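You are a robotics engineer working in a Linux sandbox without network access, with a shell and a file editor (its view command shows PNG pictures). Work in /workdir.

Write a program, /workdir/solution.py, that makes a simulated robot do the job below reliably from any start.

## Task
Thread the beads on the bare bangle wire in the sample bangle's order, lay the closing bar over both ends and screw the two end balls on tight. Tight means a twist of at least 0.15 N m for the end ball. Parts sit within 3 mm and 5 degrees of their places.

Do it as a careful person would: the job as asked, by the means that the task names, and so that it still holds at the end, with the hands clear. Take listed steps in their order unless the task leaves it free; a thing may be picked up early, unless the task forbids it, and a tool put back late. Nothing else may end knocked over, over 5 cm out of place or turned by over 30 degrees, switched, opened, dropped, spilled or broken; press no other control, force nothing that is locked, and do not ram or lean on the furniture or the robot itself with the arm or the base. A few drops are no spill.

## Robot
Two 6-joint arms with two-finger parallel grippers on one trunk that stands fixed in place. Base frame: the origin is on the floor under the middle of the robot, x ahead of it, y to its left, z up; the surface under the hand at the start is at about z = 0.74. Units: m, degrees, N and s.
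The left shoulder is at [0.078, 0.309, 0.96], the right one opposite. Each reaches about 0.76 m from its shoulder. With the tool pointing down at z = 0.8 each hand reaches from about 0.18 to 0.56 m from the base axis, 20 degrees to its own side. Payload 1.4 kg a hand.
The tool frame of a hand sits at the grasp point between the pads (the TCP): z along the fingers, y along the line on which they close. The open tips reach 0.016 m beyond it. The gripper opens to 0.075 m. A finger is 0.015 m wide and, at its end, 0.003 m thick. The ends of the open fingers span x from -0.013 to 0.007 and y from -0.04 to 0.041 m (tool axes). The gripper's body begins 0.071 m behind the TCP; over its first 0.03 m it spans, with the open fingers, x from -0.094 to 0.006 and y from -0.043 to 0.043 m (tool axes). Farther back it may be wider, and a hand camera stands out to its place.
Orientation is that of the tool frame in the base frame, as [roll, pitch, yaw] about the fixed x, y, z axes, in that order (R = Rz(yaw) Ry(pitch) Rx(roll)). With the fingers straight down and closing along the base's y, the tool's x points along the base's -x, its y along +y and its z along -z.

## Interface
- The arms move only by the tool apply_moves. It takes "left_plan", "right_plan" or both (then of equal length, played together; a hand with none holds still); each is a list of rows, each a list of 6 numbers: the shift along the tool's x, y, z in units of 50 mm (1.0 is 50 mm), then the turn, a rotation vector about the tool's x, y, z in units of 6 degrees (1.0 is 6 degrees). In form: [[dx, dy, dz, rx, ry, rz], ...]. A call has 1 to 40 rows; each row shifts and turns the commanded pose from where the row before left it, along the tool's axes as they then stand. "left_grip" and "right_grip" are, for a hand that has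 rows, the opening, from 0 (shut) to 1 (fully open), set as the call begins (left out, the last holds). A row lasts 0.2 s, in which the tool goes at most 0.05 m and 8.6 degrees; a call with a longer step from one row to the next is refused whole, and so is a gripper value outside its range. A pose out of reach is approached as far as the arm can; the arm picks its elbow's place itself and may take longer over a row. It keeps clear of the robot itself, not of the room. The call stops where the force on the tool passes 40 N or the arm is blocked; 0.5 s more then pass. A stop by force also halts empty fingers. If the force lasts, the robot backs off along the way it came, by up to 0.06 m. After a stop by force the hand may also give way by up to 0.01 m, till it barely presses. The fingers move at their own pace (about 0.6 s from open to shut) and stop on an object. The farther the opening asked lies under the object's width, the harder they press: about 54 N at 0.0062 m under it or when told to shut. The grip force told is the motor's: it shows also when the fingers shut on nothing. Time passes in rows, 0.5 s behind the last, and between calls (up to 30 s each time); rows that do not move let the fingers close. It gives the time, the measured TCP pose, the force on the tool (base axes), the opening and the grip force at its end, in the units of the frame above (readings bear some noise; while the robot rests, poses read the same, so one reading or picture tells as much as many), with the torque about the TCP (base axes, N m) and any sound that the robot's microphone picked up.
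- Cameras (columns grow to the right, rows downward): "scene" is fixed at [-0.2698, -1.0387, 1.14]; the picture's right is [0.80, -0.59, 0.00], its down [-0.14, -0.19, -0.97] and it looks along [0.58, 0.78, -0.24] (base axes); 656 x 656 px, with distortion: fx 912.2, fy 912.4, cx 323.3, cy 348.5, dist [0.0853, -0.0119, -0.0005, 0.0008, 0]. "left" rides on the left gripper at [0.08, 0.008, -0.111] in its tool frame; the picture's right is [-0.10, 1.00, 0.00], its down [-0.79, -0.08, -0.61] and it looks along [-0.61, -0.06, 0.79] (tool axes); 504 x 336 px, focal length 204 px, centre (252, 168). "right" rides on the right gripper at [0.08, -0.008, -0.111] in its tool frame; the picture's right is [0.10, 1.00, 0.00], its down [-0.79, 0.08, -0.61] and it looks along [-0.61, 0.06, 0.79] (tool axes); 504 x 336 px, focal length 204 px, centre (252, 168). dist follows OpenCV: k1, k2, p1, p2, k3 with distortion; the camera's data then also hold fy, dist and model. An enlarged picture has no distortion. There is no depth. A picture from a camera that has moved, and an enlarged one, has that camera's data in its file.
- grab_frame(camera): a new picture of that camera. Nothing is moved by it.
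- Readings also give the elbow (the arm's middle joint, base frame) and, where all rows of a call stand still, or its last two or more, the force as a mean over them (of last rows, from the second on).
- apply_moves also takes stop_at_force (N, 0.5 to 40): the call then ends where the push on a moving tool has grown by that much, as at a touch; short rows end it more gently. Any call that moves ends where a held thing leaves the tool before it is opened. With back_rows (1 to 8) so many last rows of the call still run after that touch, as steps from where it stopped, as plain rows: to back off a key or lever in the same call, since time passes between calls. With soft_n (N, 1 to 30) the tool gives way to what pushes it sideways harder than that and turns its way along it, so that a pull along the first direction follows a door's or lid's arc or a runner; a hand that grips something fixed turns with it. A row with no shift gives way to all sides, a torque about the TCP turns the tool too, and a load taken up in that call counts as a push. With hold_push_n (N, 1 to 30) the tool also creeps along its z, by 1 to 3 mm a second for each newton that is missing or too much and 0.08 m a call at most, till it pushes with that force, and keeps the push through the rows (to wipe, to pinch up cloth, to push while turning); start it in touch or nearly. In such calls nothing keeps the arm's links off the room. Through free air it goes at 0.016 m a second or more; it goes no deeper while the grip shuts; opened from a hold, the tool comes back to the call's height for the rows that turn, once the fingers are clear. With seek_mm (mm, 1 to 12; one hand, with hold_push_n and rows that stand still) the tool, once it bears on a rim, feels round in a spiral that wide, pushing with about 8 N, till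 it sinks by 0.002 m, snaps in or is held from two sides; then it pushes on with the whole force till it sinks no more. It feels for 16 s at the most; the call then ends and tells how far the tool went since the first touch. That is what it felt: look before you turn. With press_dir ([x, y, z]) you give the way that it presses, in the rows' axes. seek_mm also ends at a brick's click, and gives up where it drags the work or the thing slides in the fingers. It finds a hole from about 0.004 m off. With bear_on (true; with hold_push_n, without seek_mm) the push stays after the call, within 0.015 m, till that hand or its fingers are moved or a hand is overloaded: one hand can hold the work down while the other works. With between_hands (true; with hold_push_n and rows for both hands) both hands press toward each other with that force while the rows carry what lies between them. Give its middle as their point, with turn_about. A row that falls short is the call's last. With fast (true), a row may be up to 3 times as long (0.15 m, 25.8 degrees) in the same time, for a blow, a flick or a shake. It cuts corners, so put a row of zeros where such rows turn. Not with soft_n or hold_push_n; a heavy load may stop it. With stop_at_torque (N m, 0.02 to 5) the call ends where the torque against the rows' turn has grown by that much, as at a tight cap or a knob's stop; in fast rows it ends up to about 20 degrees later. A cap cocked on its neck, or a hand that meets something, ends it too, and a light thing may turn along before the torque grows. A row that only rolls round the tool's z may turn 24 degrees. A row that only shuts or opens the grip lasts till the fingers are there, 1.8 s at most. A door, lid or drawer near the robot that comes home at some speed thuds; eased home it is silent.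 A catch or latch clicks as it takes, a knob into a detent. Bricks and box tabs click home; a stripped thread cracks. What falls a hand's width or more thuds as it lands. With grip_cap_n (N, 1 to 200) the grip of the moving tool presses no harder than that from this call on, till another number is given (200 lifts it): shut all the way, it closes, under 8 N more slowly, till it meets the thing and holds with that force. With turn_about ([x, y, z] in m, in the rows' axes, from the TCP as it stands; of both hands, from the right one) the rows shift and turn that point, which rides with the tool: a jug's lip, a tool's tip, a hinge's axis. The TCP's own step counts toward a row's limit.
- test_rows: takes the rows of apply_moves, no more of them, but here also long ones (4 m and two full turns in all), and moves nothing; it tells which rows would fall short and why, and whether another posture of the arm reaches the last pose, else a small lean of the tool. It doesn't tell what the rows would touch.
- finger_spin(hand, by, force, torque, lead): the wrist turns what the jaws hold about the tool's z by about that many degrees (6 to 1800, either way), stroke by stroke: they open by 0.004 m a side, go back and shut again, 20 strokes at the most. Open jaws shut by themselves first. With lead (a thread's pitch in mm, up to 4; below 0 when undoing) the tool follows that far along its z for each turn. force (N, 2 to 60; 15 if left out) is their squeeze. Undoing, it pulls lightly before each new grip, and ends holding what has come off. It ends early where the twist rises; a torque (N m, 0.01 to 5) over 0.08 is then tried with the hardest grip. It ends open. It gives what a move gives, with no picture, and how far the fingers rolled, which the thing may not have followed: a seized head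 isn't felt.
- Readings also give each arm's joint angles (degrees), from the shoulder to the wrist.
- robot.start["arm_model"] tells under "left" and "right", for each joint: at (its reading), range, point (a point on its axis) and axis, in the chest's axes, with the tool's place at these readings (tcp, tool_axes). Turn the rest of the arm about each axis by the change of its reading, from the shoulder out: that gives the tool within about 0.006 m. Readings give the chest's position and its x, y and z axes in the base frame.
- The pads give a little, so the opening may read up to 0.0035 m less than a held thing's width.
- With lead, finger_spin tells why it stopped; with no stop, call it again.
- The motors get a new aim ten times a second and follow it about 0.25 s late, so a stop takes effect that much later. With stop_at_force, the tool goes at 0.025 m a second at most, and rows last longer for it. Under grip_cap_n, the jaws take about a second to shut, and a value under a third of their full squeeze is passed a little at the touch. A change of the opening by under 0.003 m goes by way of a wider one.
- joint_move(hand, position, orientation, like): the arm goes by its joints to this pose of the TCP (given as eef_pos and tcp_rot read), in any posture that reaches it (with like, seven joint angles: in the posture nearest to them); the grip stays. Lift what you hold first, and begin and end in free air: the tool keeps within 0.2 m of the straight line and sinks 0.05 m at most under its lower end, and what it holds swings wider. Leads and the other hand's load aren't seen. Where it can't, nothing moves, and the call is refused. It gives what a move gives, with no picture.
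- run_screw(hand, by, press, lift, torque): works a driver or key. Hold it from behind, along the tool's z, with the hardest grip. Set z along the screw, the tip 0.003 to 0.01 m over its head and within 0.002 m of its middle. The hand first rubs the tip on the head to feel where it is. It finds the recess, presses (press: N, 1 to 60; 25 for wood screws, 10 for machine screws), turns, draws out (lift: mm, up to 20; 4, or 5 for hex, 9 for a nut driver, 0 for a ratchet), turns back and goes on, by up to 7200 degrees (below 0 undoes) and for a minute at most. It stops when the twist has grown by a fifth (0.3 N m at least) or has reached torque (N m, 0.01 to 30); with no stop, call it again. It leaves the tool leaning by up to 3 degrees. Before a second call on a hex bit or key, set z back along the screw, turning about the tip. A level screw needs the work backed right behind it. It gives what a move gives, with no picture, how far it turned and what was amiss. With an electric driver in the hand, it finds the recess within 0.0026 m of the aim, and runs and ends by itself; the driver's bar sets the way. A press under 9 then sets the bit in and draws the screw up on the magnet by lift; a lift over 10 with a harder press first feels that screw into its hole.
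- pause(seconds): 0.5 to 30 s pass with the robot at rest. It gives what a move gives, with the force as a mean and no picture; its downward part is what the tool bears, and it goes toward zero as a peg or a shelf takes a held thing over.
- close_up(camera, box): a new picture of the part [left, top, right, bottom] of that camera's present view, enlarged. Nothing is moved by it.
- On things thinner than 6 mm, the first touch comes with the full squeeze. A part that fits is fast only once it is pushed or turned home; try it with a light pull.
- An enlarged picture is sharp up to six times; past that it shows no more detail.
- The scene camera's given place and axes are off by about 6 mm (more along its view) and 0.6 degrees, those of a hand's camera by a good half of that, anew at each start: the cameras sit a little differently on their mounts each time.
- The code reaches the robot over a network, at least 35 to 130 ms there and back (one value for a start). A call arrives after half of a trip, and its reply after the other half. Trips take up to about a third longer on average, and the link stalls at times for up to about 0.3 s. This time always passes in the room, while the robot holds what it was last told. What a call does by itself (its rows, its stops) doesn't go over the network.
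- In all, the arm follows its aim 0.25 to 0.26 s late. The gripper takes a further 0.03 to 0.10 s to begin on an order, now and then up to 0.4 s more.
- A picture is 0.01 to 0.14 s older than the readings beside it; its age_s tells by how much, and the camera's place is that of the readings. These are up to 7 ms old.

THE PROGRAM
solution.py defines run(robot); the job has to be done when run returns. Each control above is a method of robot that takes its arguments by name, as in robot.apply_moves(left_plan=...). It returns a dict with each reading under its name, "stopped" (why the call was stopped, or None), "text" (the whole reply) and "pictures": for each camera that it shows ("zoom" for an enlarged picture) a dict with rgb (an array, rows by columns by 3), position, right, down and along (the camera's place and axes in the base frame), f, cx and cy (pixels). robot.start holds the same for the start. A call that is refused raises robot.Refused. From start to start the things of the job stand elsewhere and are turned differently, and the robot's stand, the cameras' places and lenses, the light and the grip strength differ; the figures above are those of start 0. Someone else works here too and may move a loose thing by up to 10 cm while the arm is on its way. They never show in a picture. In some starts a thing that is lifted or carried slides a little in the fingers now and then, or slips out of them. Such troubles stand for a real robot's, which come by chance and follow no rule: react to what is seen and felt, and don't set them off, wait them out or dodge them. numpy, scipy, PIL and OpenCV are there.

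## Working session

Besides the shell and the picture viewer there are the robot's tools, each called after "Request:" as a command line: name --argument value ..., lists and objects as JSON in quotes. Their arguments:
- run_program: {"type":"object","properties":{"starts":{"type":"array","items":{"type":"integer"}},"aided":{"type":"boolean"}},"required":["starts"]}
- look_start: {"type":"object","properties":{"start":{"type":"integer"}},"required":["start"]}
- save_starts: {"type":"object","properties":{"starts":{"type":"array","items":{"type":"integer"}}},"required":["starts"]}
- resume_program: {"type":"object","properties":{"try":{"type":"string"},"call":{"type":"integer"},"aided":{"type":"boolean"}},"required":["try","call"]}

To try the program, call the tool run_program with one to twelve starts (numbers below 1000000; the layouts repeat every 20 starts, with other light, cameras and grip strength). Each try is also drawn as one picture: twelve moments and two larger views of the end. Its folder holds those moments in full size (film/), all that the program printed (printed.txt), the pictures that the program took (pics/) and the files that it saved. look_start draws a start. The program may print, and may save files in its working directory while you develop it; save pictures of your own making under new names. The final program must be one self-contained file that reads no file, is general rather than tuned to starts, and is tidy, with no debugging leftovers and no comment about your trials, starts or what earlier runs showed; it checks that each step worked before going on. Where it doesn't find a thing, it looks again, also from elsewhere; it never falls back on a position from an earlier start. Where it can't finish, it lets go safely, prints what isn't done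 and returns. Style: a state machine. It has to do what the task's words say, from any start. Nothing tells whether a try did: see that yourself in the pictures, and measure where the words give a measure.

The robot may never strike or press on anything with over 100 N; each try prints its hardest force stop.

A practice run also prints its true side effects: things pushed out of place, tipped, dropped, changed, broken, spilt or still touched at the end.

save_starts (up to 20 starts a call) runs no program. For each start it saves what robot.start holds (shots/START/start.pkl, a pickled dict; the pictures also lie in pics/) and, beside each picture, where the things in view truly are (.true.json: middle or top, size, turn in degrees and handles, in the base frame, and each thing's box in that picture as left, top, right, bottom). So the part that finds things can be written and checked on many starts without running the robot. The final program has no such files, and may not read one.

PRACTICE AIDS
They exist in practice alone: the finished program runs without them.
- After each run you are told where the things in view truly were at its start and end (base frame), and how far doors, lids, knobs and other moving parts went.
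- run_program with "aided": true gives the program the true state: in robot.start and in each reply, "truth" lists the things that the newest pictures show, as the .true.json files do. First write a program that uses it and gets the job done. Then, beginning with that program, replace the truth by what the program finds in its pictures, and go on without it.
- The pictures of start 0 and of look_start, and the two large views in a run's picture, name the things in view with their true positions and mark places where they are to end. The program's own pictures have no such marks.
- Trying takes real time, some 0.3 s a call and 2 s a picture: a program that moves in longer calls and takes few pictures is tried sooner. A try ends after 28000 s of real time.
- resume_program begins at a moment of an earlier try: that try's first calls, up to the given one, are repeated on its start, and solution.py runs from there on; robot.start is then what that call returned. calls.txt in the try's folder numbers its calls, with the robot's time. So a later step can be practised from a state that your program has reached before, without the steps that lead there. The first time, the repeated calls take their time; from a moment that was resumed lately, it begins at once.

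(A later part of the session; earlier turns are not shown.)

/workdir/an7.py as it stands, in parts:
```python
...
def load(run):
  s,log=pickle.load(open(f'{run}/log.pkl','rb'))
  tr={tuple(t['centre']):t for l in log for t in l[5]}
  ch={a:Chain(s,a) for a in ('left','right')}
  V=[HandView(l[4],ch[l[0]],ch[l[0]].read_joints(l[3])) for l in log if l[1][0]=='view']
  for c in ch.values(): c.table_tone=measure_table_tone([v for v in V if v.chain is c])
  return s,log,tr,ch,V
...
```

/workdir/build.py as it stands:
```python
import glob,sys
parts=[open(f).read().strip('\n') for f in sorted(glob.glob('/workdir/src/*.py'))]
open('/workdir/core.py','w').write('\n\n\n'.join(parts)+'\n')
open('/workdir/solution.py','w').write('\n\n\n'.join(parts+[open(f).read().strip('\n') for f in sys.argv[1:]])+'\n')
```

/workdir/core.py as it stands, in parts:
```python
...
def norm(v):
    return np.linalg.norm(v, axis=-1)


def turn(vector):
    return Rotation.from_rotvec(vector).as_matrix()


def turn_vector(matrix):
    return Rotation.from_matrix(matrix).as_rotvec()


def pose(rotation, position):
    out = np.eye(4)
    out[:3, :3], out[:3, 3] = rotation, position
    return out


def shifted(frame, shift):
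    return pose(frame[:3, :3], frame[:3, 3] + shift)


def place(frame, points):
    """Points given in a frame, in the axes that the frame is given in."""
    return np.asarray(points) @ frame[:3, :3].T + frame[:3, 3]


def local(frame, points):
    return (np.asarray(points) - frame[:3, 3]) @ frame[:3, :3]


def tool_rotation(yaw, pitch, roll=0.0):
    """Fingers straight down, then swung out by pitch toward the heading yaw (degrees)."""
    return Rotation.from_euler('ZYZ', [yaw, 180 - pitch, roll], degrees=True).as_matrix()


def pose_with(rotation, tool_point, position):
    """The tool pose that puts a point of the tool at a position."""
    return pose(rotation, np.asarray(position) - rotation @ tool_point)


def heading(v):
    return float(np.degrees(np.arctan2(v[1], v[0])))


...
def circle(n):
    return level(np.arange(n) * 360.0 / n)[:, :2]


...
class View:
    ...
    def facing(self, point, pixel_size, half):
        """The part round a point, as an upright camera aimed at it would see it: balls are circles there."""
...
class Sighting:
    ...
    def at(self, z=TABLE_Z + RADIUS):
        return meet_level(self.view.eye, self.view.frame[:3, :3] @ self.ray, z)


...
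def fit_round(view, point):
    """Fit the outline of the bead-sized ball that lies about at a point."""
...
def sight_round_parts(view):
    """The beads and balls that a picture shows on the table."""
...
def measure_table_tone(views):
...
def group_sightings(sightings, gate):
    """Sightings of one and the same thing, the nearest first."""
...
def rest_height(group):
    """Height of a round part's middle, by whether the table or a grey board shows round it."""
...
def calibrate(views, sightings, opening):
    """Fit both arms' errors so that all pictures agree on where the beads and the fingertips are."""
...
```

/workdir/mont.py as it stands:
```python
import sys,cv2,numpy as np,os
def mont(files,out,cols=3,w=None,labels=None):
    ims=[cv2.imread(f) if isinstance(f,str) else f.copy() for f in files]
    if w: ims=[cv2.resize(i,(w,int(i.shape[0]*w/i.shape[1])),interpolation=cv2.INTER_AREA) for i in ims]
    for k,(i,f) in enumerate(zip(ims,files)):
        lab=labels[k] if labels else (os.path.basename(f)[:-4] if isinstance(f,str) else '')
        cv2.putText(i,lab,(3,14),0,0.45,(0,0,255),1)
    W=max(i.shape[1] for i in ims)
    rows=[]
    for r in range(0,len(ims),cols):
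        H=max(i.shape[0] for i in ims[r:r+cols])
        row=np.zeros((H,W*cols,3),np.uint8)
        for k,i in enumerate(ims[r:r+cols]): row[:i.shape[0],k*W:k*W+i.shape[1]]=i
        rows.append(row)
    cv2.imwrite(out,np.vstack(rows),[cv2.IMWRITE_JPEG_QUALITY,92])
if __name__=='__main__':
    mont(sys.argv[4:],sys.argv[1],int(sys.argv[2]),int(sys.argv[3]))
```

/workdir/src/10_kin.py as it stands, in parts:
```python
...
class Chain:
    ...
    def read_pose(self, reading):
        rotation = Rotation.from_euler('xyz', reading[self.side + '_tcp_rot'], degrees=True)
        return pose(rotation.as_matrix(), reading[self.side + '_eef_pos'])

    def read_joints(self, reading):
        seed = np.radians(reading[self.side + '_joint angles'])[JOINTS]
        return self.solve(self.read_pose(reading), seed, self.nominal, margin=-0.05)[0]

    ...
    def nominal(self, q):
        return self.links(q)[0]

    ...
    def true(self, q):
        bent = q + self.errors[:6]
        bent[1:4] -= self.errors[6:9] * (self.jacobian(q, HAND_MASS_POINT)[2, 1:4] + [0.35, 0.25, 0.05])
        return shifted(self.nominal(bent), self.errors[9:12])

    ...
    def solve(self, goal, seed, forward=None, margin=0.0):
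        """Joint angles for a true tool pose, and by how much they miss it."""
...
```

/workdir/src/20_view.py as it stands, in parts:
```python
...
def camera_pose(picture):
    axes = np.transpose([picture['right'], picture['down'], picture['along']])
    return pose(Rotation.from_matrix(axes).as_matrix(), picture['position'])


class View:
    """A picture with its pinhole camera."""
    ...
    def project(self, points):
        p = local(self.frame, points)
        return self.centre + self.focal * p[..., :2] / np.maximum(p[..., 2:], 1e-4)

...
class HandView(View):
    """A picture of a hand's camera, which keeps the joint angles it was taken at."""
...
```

```bash
cd /workdir && cat > src/50_arm.py <<'EOF'
# ---------------------------------------------------------------- moving

FULL_OPENING = 0.075
GRIP_POINT = np.array([0.002, 0.0, 0.012])


class Arm(Chain):
    """One arm. Its soft joints stop short of their aim, so each is aimed past its goal by a learnt lag."""

    def __init__(self, robot, side, shared):
        super().__init__(robot.start, side)
        self.robot, self.shared = robot, shared
        self.sign = 1 if side == 'left' else -1
        self.aim = self.read_pose(robot.start)
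        self.lag = np.outer([-1, 1], np.radians([0.15, 0.4, 0.4, 0.4, 0.25, 0.25]))
        self.picture = robot.start['pictures'][side]
        self.opening = FULL_OPENING
        self._joints = (None, None)

    @property
    def reading(self):
        return self.shared['reading']

    @property
    def joints(self):
        if self._joints[0] is not self.reading:
            self._joints = (self.reading, self.read_joints(self.reading))
        return self._joints[1]

    @property
    def here(self):
        return self.true(self.joints)

    @property
    def width(self):
        return self.reading[self.side + '_width']

    def send(self, aims, opening=None, step=0.03, swing=7.0, rest=0, **options):
        """Move the commanded pose along straight lines through the aims. Returns why it stopped early, or None."""
        rows, start = [], self.aim
        for end in aims:
            twist, shift = turn_vector(start[:3, :3].T @ end[:3, :3]), end[:3, 3] - start[:3, 3]
            count = int(np.ceil(max(norm(shift) / step, np.degrees(norm(twist)) / swing, 1)))
            for i in range(count):
                axes = start[:3, :3] @ turn(twist * i / count)
                rows.append((np.r_[shift @ axes / 0.05, np.degrees(twist) / 6] / count).tolist())
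            start = end
        rows += [[0.0] * 6] * rest
        if opening is not None:
            options[self.side + '_grip'], self.opening = opening / FULL_OPENING, opening
        for first in range(0, len(rows), 40):
            self.shared['reading'] = self.robot.apply_moves(**{self.side + '_plan': rows[first:first + 40]}, **options)
            if self.reading['stopped']:
                self.aim = self.read_pose(self.reading)
                return self.reading['stopped']
        self.aim = start
        return None

    def move(self, *goals, learn=True, **options):
        """Bring the true tool through the goals."""
        aims, q = [], self.joints
        offset = self.solve(self.aim, q, self.nominal, margin=-0.05)[0] - q
        way = np.zeros(6)
        for goal in goals:
            before, q = q, self.solve(goal, q)[0]
            way = np.clip((q - before) / np.radians(0.06), -1, 1)
            offset = offset + np.abs(way) * (np.where(way > 0, self.lag[1], self.lag[0]) - offset)
            aims.append(self.nominal(q + offset))
        stopped = self.send(aims, **options)
        if learn and not stopped:
            short = np.clip(q - self.joints, *np.radians([-0.25, 0.25]))
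            self.lag += short * (0.1 + 0.3 * np.array([way < 0, way > 0]))
        return stopped

    def nudge(self, shift, **options):
        return self.move(shifted(self.here, shift), **options)

    def grip(self, opening, **options):
        return self.send([], opening, rest=4, **options)

    def look(self, box):
        picture = self.robot.close_up(camera=self.side, box=[float(b) for b in box])['pictures']['zoom']
        return HandView(picture, self, self.joints)

    def look_at(self, point, zoom=6.0):
        """An enlarged picture round a point."""
        size = np.array(self.picture['rgb'].shape[1::-1])
        half = size / zoom / 2
        middle = np.clip(HandView(self.picture, self, self.joints).project(point), half, size - half)
        return self.look(np.r_[middle - half, middle + half])
EOF
cat > src/60_survey.py <<'EOF'
SURVEY = [(0, -5, (0.30, 0.30, 1.00)), (0, 8, (0.46, 0.30, 0.98)), (0, 25, (0.53, 0.30, 0.98)),
          (-30, 22, (0.46, 0.08, 1.00)), (-25, 35, (0.36, 0.14, 1.00)), (-45, 0, (0.31, 0.08, 1.00))]


def park_pose(arm):
    return pose(tool_rotation(0, 10), [0.32, arm.sign * 0.34, 0.99])


def survey_views(arms):
    views = []
    for arm in arms:
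        arm.move(park_pose(arm), opening=FULL_OPENING)
    for arm in arms:
        for yaw, pitch, position in SURVEY:
            arm.move(pose(tool_rotation(arm.sign * yaw, pitch), np.multiply(position, [1, arm.sign, 1])), rest=1)
            views += [arm.look(box) for box in ([0, 0, 270, 180], [234, 0, 504, 180])]
        arm.table_tone = measure_table_tone([v for v in views if v.chain is arm])
        arm.move(park_pose(arm))
    return views
EOF
cat > dev.py <<'EOF'
import pickle, time
np.set_printoptions(precision=2, suppress=True, linewidth=200, floatmode='fixed', sign=' ')
LOG = []
def keep(tag, v, **kw):
    LOG.append(dict(tag=tag, rgb=v.rgb, focal=v.focal, centre=v.centre, frame=v.frame, tool=getattr(v, 'tool', None),
                    tone=v.table_tone if hasattr(v, 'chain') else None, **kw))
    return v
def scene(robot, tag, X, size=0.035):
    p = robot.start['pictures']['scene']; v = View(p['rgb'], p['f'], [p['cx'], p['cy']], camera_pose(p))
    h = size * v.focal / norm(X - v.eye); u = np.clip(v.project(X), h, 656 - h)
    z = robot.close_up(camera='scene', box=[float(a) for a in np.r_[u - h, u + h]])['pictures']['zoom']
    return keep('S ' + tag, View(z['rgb'], z['f'], [z['cx'], z['cy']], camera_pose(z)))
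def setup(robot):
    shared = {'reading': robot.start}
    arms = [Arm(robot, s, shared) for s in ('left', 'right')]
    views = survey_views(arms)
    S = [g for v in views for g in sight_round_parts(v)]
    calibrate(views, S, 0.075)
    G = [g for g in group_sightings(S, 0.008) if len(g) > 1]
    P = np.array([g[0].at(rest_height(g)) for g in G])
    T = np.array([t['centre'] for t in robot.start['truth'] if t['name'].endswith('bead')])
    off = np.median([P[norm(P - t).argmin()] - t for t in T], 0); off[2] = 0
    print('gauge', off * 1e3)
    return arms, P, off
def run(robot):
    try:
        experiment(robot)
    finally:
        pickle.dump(LOG, open('log.pkl', 'wb'))
EOF
cat > exp.py <<'EOF'
def pick(robot,arm,X,pitch,off,cap=25):
    yaw=heading(X-arm.foot); R=tool_rotation(yaw,pitch)
    arm.move(pose_with(R,GRIP_POINT,[X[0],X[1],0.93]),pose_with(R,GRIP_POINT,X+[0,0,0.03]),opening=0.034,rest=1)
    for dz in (0.012,0.004,-0.003):
        v=keep('pick',arm.look_at(X),X=X); s=fit_round(v,X); s=fit_round(v,s.at(X[2]))
        Xs=place(v.frame,s.ray*s.distance); Xp=s.at(X[2])
        print(' G',place(v.tool,GRIP_POINT)*1e3,'plane',Xp*1e3,'size',Xs*1e3,s.kind,s.roundness)
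        X=np.r_[((Xs+Xp)/2)[:2],X[2]]
        arm.move(pose_with(R,GRIP_POINT,X+[0,0,dz]),step=0.008,learn=dz>0)
    print(' touch G',place(arm.here,GRIP_POINT)*1e3,arm.reading[arm.side+'_force'])
    keep('down',arm.look_at(X),X=X); scene(robot,'down',X-off)
    print(arm.grip(0.0,grip_cap_n=cap),arm.width,arm.reading[arm.side+'_gripper_force'])
    keep('shut',arm.look_at(X),X=X); scene(robot,'shut',X-off)
    print(arm.move(pose_with(R,GRIP_POINT,[X[0],X[1],0.92])),arm.width)
    G=place(arm.here,GRIP_POINT); v=keep('held',arm.look_at(G),X=G); s=fit_round(v,G)
    h=place(arm.mount,s.ray*s.distance); print(' held',h*1e3,s.roundness)
    return h
def experiment(robot):
    arms,P,off=setup(robot); L,Rr=arms
    W=np.array([0.498,0,0.867])+off
    near=lambda p:P[norm(P-p-off).argmin()]
    for arm,p in ((L,[0.556,0.287,0.746]),(Rr,[0.455,-0.397,0.747])):
        h=pick(robot,arm,near(p),40,off)
        tip=W+[0,arm.sign*0.036,0]
        for yaw in (-5,-55,-30):
            R=tool_rotation(arm.sign*yaw,40)
            arm.move(pose_with(R,h,tip+[0,0,0.05]),pose_with(R,h,tip+[0,0,0.02]),rest=1)
            keep('wire',arm.look_at(W-[0,0,0.035],2.2),X=tip); keep('tip',arm.look_at(tip+[0,0,0.007]),X=tip)
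        for dz in (0.014,0.009,0.004,-0.002,-0.008):
            arm.move(pose_with(R,h,tip+[0,0,dz]),step=0.005,learn=dz>0.007)
            print(dz,(place(arm.here,h)-tip)*1e3,arm.reading[arm.side+'_force'])
            keep('tip',arm.look_at(tip+[0,0,0.003]),X=tip); scene(robot,'tip',tip-off)
        arm.grip(0.03); keep('open',arm.look_at(W-[0,0,0.035],2.2),X=tip)
        arm.move(shifted(arm.here,[0,0,0.06]),park_pose(arm))
EOF
cat > show.py <<'EOF'
import pickle,sys,numpy as np
from mont import mont
L=pickle.load(open(f'runs/{sys.argv[1]}/log.pkl','rb'))
idx=eval(sys.argv[2]) if len(sys.argv)>2 else range(len(L))
cols=int(sys.argv[3]) if len(sys.argv)>3 else 5
mont([np.ascontiguousarray(L[i]['rgb'][:,:,::-1]) for i in idx],'tmp/a.jpg',cols,min(504,1800//cols),[f"{i} {L[i]['tag']}" for i in idx])
EOF
python3 build.py dev.py exp.py
```

```text
(no output)
```

Request:
run_program --starts '[9]' --aided true

```text
start 9: the program ran to its end; ended at 103 s after 122 calls; force stops 0; side effects: none; picture: runs/007_start9/film.png
truly, at the start (base frame, m): teal bead middle [0.326, -0.239, 0.746], turned 7.0 degrees; white bead middle [0.649, -0.292, 0.746], turned 58.0 degrees; pink bead middle [0.4, 0.0, 0.746], turned 4.0 degrees; yellow bead middle [0.55, -0.228, 0.753], turned -11.0 degrees; white bead middle [0.631, -0.342, 0.746], turned 27.0 degrees; purple bead middle [0.676, 0.252, 0.746], turned -29.0 degrees; teal bead middle [0.302, -0.093, 0.746], turned -16.0 degrees; white bead middle [0.284, 0.085, 0.746], turned -153.0 degrees; pink bead middle [0.604, -0.059, 0.746], turned -48.0 degrees; yellow bead middle [0.601, -0.103, 0.746], turned 35.0 degrees; white bead middle [0.555, -0.183, 0.753], turned 27.0 degrees; purple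 bead middle [0.556, 0.287, 0.746], turned -157.0 degrees; closing bar middle [0.521, 0.356, 0.758], turned -68.0 degrees; end ball middle [0.322, 0.062, 0.747], turned -11.0 degrees; end ball middle [0.455, -0.397, 0.747], turned 117.0 degrees; bead dish middle [0.478, 0.516, 0.76], turned -90.0 degrees
truly, at the end (base frame, m): teal bead middle [0.326, -0.239, 0.746], turned 7.0 degrees; white bead middle [0.649, -0.292, 0.746], turned 58.0 degrees; pink bead middle [0.4, 0.0, 0.746], turned 4.0 degrees; yellow bead middle [0.55, -0.228, 0.753], turned -11.0 degrees; white bead middle [0.631, -0.342, 0.746], turned 27.0 degrees; purple bead middle [0.676, 0.252, 0.746], turned -29.0 degrees; teal bead middle [0.302, -0.093, 0.746], turned -16.0 degrees; white bead middle [0.284, 0.085, 0.746], turned -153.0 degrees; pink bead middle [0.601, -0.062, 0.746], turned -55.0 degrees; yellow bead middle [0.601, -0.103, 0.746], turned 35.0 degrees; white bead middle [0.555, -0.183, 0.753], turned 27.0 degrees; purple bead middle [0.504, 0.018, 0.746], turned 159.0 degrees; closing bar middle [0.521, 0.356, 0.758], turned -68.0 degrees; end ball middle [0.322, 0.062, 0.747], turned -11.0 degrees; end ball middle [0.625, -0.099, 0.748], turned -79.0 degrees; orange bead middle [0.447, -0.269, 0.753], turned -89.0 degrees
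gauge [ 0.26  3.02  0.00]
 G [ 554.92  292.52  774.63] plane [ 555.59  291.75  746.00] size [ 552.82  291.90  747.45] purple 0.9861111111111112
 G [ 554.23  292.78  758.30] plane [ 557.56  292.21  746.00] size [ 555.94  292.29  746.64] purple 0.9305555555555556
 G [ 557.16  292.06  750.19] plane [ 556.81  291.63  746.00] size [ 557.55  291.58  745.75] purple 0.8472222222222222
 touch G [ 558.52  292.29  746.89] [-4.1, 0.6, 4.5]
None 0.0147 22.3
None 0.0147
 held [ 9.67  0.15  4.86] 0.8333333333333334
0.014 [  0.64   0.38  14.31] [0.6, 0.5, 1.1]
0.009 [ 0.33 -0.40  9.01] [0.0, -0.1, 1.0]
0.004 [-0.57  0.08  1.98] [-1.7, 2.0, -0.5]
-0.002 [-0.21  0.84 -1.41] [-0.6, -0.7, 2.8]
-0.008 [-0.92  0.29 -8.28] [0.3, 0.3, 0.8]
 G [ 456.93 -397.52  776.70] plane [ 458.37 -397.69  747.50] size [ 450.93 -396.36  751.48] ball 0.7222222222222222
 G [ 454.66 -397.33  759.20] plane [ 457.79 -397.50  747.50] size [ 444.77 -395.20  752.84] ball 0.7638888888888888
 G [ 450.30 -395.34  750.49] plane [ 458.72 -396.76  747.50] size [ 446.70 -394.63  751.58] ball 0.7916666666666666
 touch G [ 452.85 -395.39  748.21] [-6.4, 1.0, 2.1]
None 0.015 23.1
None 0.015
 held [ 9.44 -0.39  3.11] 0.9027777777777778
0.014 [-0.96  0.26 13.34] [0.2, -1.3, 1.2]
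0.009 [ 0.50 -0.19  8.65] [-2.2, -1.1, 0.9]
0.004 [-0.47  0.48  3.40] [-0.3, -0.1, 1.1]
-0.002 [ 0.01 -0.21 -3.01] [-0.2, 0.5, 1.5]
-0.008 [-1.00 -0.17 -9.47] [0.9, 1.5, 1.0]
```

```bash
cd /workdir; cat runs/007_start9/printed.txt; python3 show.py 007_start9 "[0,3,5,7,8,9,10,12,13,16,18,20,22,24,28,30,37,41,4,6,17,19,21,23]" 6
```

```text
gauge [ 0.26  3.02  0.00]
 G [ 554.92  292.52  774.63] plane [ 555.59  291.75  746.00] size [ 552.82  291.90  747.45] purple 0.9861111111111112
 G [ 554.23  292.78  758.30] plane [ 557.56  292.21  746.00] size [ 555.94  292.29  746.64] purple 0.9305555555555556
 G [ 557.16  292.06  750.19] plane [ 556.81  291.63  746.00] size [ 557.55  291.58  745.75] purple 0.8472222222222222
 touch G [ 558.52  292.29  746.89] [-4.1, 0.6, 4.5]
None 0.0147 22.3
None 0.0147
 held [ 9.67  0.15  4.86] 0.8333333333333334
0.014 [  0.64   0.38  14.31] [0.6, 0.5, 1.1]
0.009 [ 0.33 -0.40  9.01] [0.0, -0.1, 1.0]
0.004 [-0.57  0.08  1.98] [-1.7, 2.0, -0.5]
-0.002 [-0.21  0.84 -1.41] [-0.6, -0.7, 2.8]
-0.008 [-0.92  0.29 -8.28] [0.3, 0.3, 0.8]
 G [ 456.93 -397.52  776.70] plane [ 458.37 -397.69  747.50] size [ 450.93 -396.36  751.48] ball 0.7222222222222222
 G [ 454.66 -397.33  759.20] plane [ 457.79 -397.50  747.50] size [ 444.77 -395.20  752.84] ball 0.7638888888888888
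 G [ 450.30 -395.34  750.49] plane [ 458.72 -396.76  747.50] size [ 446.70 -394.63  751.58] ball 0.7916666666666666
 touch G [ 452.85 -395.39  748.21] [-6.4, 1.0, 2.1]
None 0.015 23.1
None 0.015
 held [ 9.44 -0.39  3.11] 0.9027777777777778
0.014 [-0.96  0.26 13.34] [0.2, -1.3, 1.2]
0.009 [ 0.50 -0.19  8.65] [-2.2, -1.1, 0.9]
0.004 [-0.47  0.48  3.40] [-0.3, -0.1, 1.1]
-0.002 [ 0.01 -0.21 -3.01] [-0.2, 0.5, 1.5]
-0.008 [-1.00 -0.17 -9.47] [0.9, 1.5, 1.0]
```

View /workdir/tmp/a.jpg

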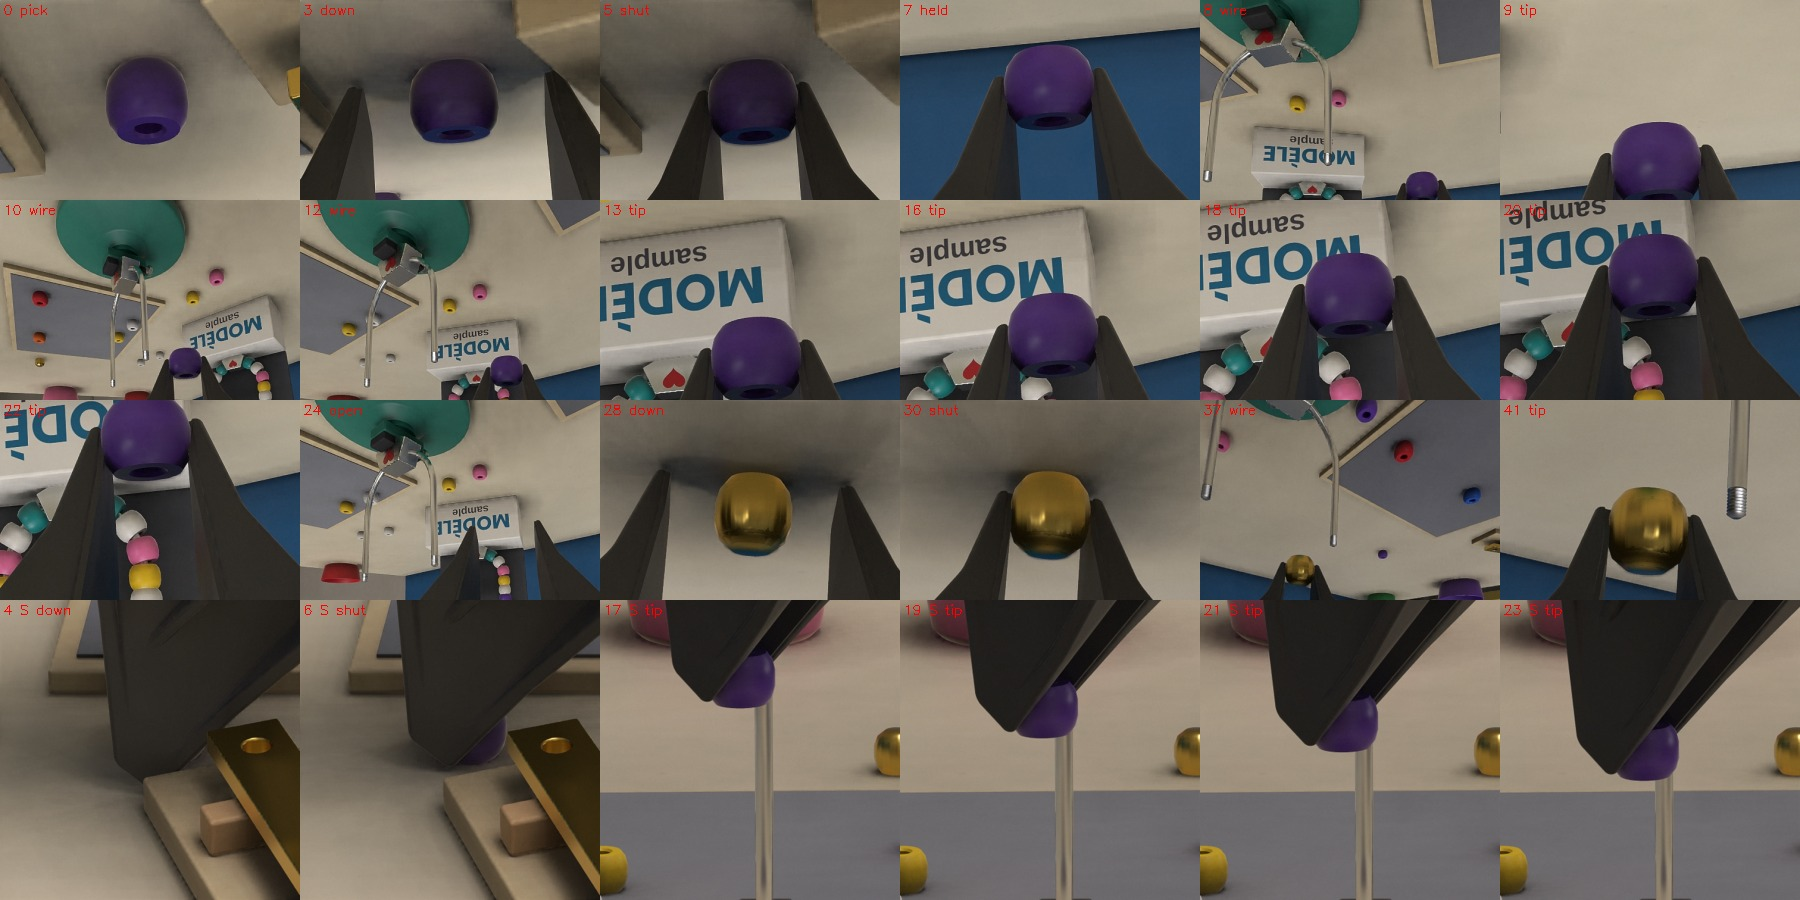

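```bash
cd /workdir && cat > lg.py <<'EOF'
import pickle,sys,time,glob
from core import *
from mont import mont
np.set_printoptions(precision=2,suppress=True,linewidth=200,floatmode='fixed',sign=' ')
def load(run):
    L=pickle.load(open(f'runs/{run}/log.pkl','rb')); out=[]
    for l in L:
        rgb=l['rgb'] if l['rgb'].ndim==3 else cv2.imdecode(l['rgb'],1)
        v=View(rgb,l['focal'],l['centre'],l['frame']); v.table_tone=l['tone']; v.tool=l['tool']; v.l=l; v.tag=l['tag']; out.append(v)
    return out
def bgr(v): return np.ascontiguousarray(v.rgb[:,:,::-1])
EOF
python3 - <<'EOF'
from lg import *
L=load('007_start9'); ims=[]
for i in (0,1,2,3,5,7,25,26,27,28,30,32):
    v=L[i]; X=v.l['X']
    for k in range(3):
        s=fit_round(v,X); X=place(v.frame,s.ray*s.distance)
    print(i,v.tag,X*1e3,local(v.tool,X)*1e3,v.eye*1e3,np.degrees(np.arccos(-v.tool[2,2])))
    im=bgr(v.facing(X,0.00008,148)); cv2.circle(im,(148,148),100,(0,255,0),1); ims.append(im)
mont(ims,'tmp/a.jpg',6)
EOF
```

```text
0 pick [ 553.06  291.86  747.36] [20.95 -0.71 31.70] [ 422.73  298.55  815.39] 40.004240990952695
1 pick [ 556.02  292.33  746.54] [ 8.15 -0.43 22.19] [ 422.21  299.48  799.49] 39.81338312695053
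2 pick [ 558.05  291.59  745.54] [ 4.31 -0.46 16.13] [ 424.90  299.46  790.49] 40.20114038808072
3 down [ 558.41  291.93  745.65] [ 2.88 -0.36 12.87] [ 426.21  298.74  787.16] 40.214808327897465
5 shut [ 553.26  292.12  747.70] [ 7.66  0.08  7.18] [ 428.04  298.60  786.84] 40.71436449711508
7 held [ 545.96  291.96  919.24] [ 9.86  0.07  5.28] [ 424.21  298.89  960.02] 39.94524902125581
25 pick [ 442.42 -394.83  755.21] [27.07 -0.89 19.09] [ 315.21 -372.09  824.22] 39.78841656384837
26 pick [ 444.56 -395.19  752.97] [13.92 -0.34 10.20] [ 313.01 -371.92  806.92] 39.709417829691134
27 pick [ 445.66 -394.36  752.00] [ 4.69 -0.15  7.82] [ 308.67 -370.20  798.42] 39.62479184237752
28 down [ 447.03 -394.21  751.51] [ 4.42 -0.25  5.65] [ 310.99 -369.73  795.17] 40.019766097824714
30 shut [ 444.11 -394.36  752.87] [12.02 -0.66 -1.36] [ 317.23 -371.69  792.94] 41.408126265801286
32 held [ 442.67 -394.49  922.98] [ 9.31 -0.33  3.41] [ 311.56 -371.10  967.67] 40.18676123646777
```

View /workdir/tmp/a.jpg

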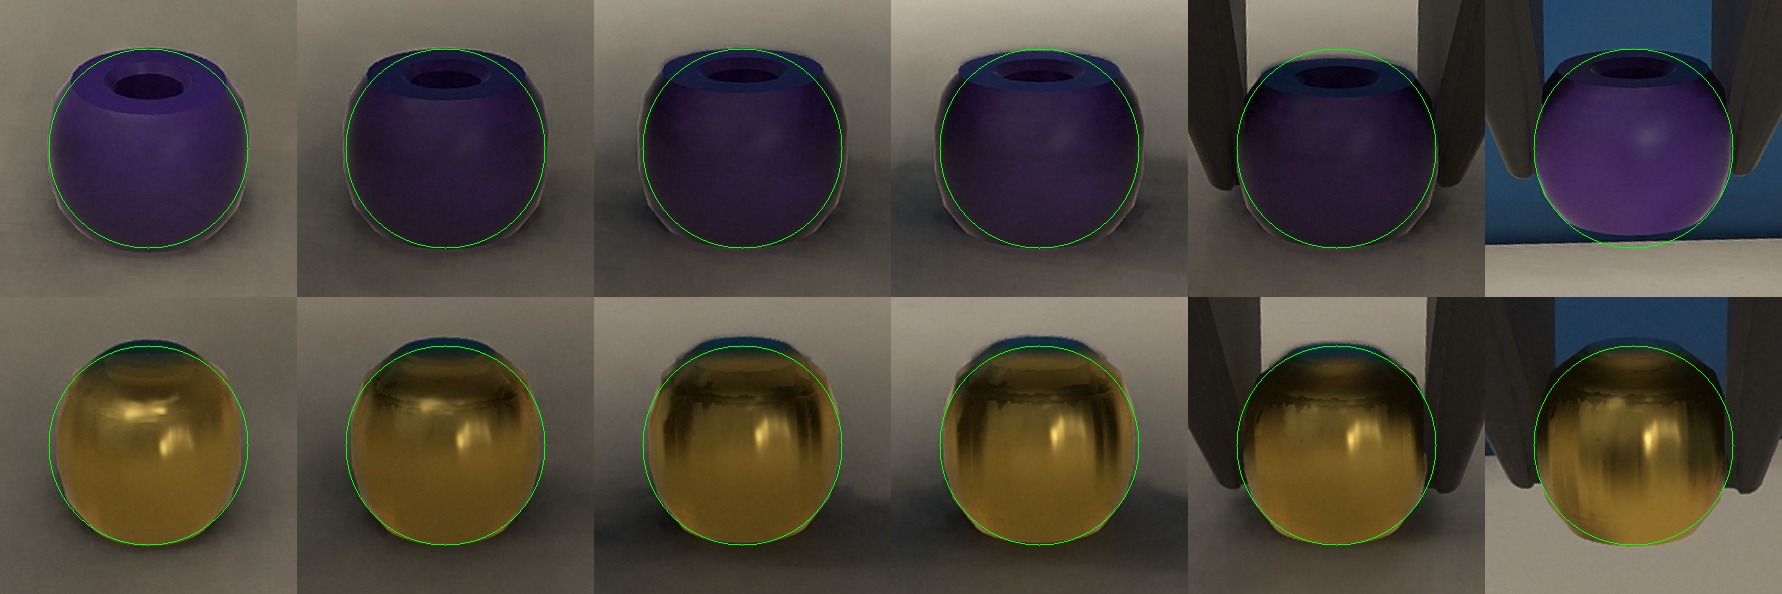

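```bash
cd /workdir && ls && wc -l src/*.py && cat src/00_base.py src/10_kin.py
```

```text
an1.py
an2.py
an3.py
an4.py
an5.py
an6.py
an7.py
build.py
core.py
dev.py
exp.py
kin.py
lg.py
mont.py
pics
runs
shots
show.py
solution.py
src
start0
tmp
vis.py
   90 src/00_base.py
   75 src/10_kin.py
   86 src/20_view.py
   99 src/30_round.py
  107 src/40_calib.py
   90 src/50_arm.py
   19 src/60_survey.py
  566 total
"""Make a bangle like the sample: thread the beads, lay the closing bar, screw on the end balls."""
import itertools
from dataclasses import dataclass, field

import cv2
import numpy as np
from scipy.optimize import least_squares
from scipy.spatial.transform import Rotation

# Sizes of the parts and of the work place (m).
TABLE_Z = 0.74
BOARD_HEIGHT = 0.007
RADIUS = 0.008
BEAD_HEIGHT = 0.012
BALL_HEIGHT = 0.015
WIRE_RADIUS = 0.002
WIRE_SPAN = 0.072
WIRE_TOP_Z = TABLE_Z + 0.127
BAR_SIZE = np.array([0.092, 0.016, 0.005])
BAR_REST_Z = TABLE_Z + 0.0185
UP = np.array([0.0, 0.0, 1.0])


class Trouble(Exception):
    """A step did not work out."""


# ---------------------------------------------------------------- geometry

def unit(v):
    v = np.asarray(v, float)
    return v / np.linalg.norm(v, axis=-1, keepdims=True)


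def norm(v):
    return np.linalg.norm(v, axis=-1)


def turn(vector):
    return Rotation.from_rotvec(vector).as_matrix()


def turn_vector(matrix):
    return Rotation.from_matrix(matrix).as_rotvec()


def pose(rotation, position):
    out = np.eye(4)
    out[:3, :3], out[:3, 3] = rotation, position
    return out


def shifted(frame, shift):
    return pose(frame[:3, :3], frame[:3, 3] + shift)


def place(frame, points):
    """Points given in a frame, in the axes that the frame is given in."""
    return np.asarray(points) @ frame[:3, :3].T + frame[:3, 3]


def local(frame, points):
    return (np.asarray(points) - frame[:3, 3]) @ frame[:3, :3]


def tool_rotation(yaw, pitch, roll=0.0):
    """Fingers straight down, then swung out by pitch toward the heading yaw (degrees)."""
    return Rotation.from_euler('ZYZ', [yaw, 180 - pitch, roll], degrees=True).as_matrix()


def pose_with(rotation, tool_point, position):
    """The tool pose that puts a point of the tool at a position."""
    return pose(rotation, np.asarray(position) - rotation @ tool_point)


def heading(v):
    return float(np.degrees(np.arctan2(v[1], v[0])))


def level(degrees):
    a = np.radians(degrees)
    return np.stack([np.cos(a), np.sin(a), np.zeros_like(a)], -1)


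def wrap(degrees, period=360.0):
    return (degrees + period / 2) % period - period / 2


def circle(n):
    return level(np.arange(n) * 360.0 / n)[:, :2]
# ---------------------------------------------------------------- arms

JOINTS = [0, 1, 3, 4, 5, 6]
HAND_MASS_POINT = np.array([-0.0445, 0.0, -0.12])


class Chain:
    """Kinematics of one arm, and how the true hand and camera lie off the readings.

    errors: joint offsets (6), sag of the three pitch joints (3), shift of the arm's foot (3),
    turn (3) and shift (3) of the camera on its mount.
    """
    USUAL_ERRORS = np.r_[np.zeros(6), np.radians([0.7, 0.5, 2.0]), np.zeros(9)]
    ERROR_SCALE = np.r_[np.radians([0.5, 0.6, 0.6, 3, 3, 3]), np.radians([0.7, 1, 2]), 0.01, 0.004, 0.008,
                        np.radians([0.3] * 3), 0.004, 0.004, 0.008]

    def __init__(self, start, side):
        model, chest = start['arm_model'][side], np.array(start['chest position'])
        self.side = side
        self.zero = np.radians(model['at'])[JOINTS]
        self.limits = np.radians(model['range'])[JOINTS]
        self.points = np.array(model['point'])[JOINTS] + chest
        self.axes = unit(np.array(model['axis'])[JOINTS])
        self.tool = pose(Rotation.from_matrix(np.transpose(model['tool_axes'])).as_matrix(), model['tcp'] + chest)
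        self.foot = self.points[0]
        self.given_mount = np.linalg.inv(self.read_pose(start)) @ camera_pose(start['pictures'][side])
        self.errors = self.USUAL_ERRORS.copy()
        self.table_tone = np.zeros(3)

    def read_pose(self, reading):
        rotation = Rotation.from_euler('xyz', reading[self.side + '_tcp_rot'], degrees=True)
        return pose(rotation.as_matrix(), reading[self.side + '_eef_pos'])

    def read_joints(self, reading):
        seed = np.radians(reading[self.side + '_joint angles'])[JOINTS]
        return self.solve(self.read_pose(reading), seed, self.nominal, margin=-0.05)[0]

    def links(self, q):
        """The tool pose, and each joint's axis and a point on it."""
        frame, axes, points = np.eye(4), np.empty((6, 3)), np.empty((6, 3))
        for i, rotation in enumerate(turn(self.axes * (q - self.zero)[:, None])):
            axes[i], points[i] = frame[:3, :3] @ self.axes[i], place(frame, self.points[i])
            frame = frame @ pose(rotation, self.points[i] - rotation @ self.points[i])
        return frame @ self.tool, axes, points

    def nominal(self, q):
        return self.links(q)[0]

    def jacobian(self, q, tool_point=(0.0, 0.0, 0.0)):
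        tool, axes, points = self.links(q)
        return np.vstack([np.cross(axes, place(tool, tool_point) - points).T, axes.T])

    def true(self, q):
        bent = q + self.errors[:6]
        bent[1:4] -= self.errors[6:9] * (self.jacobian(q, HAND_MASS_POINT)[2, 1:4] + [0.35, 0.25, 0.05])
        return shifted(self.nominal(bent), self.errors[9:12])

    @property
    def mount(self):
        return self.given_mount @ pose(turn(self.errors[12:15]), self.errors[15:18])

    def solve(self, goal, seed, forward=None, margin=0.0):
        """Joint angles for a true tool pose, and by how much they miss it."""
        forward, q = forward or self.true, seed.copy()
        weights = np.array([1, 1, 1, 0.2, 0.2, 0.2])
        for _ in range(25):
            now = forward(q)
            miss = weights * np.r_[goal[:3, 3] - now[:3, 3], turn_vector(goal[:3, :3] @ now[:3, :3].T)]
            if norm(miss) < 3e-6:
                break
            jac = weights[:, None] * self.jacobian(q)
            step = np.linalg.solve(jac.T @ jac + 2e-5 * np.eye(6), jac.T @ miss)
            step *= min(1.0, 0.4 / np.abs(step).max())
            q = np.clip(q + step, self.limits[:, 0] + margin, self.limits[:, 1] - margin)
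        return q, norm(miss)
```

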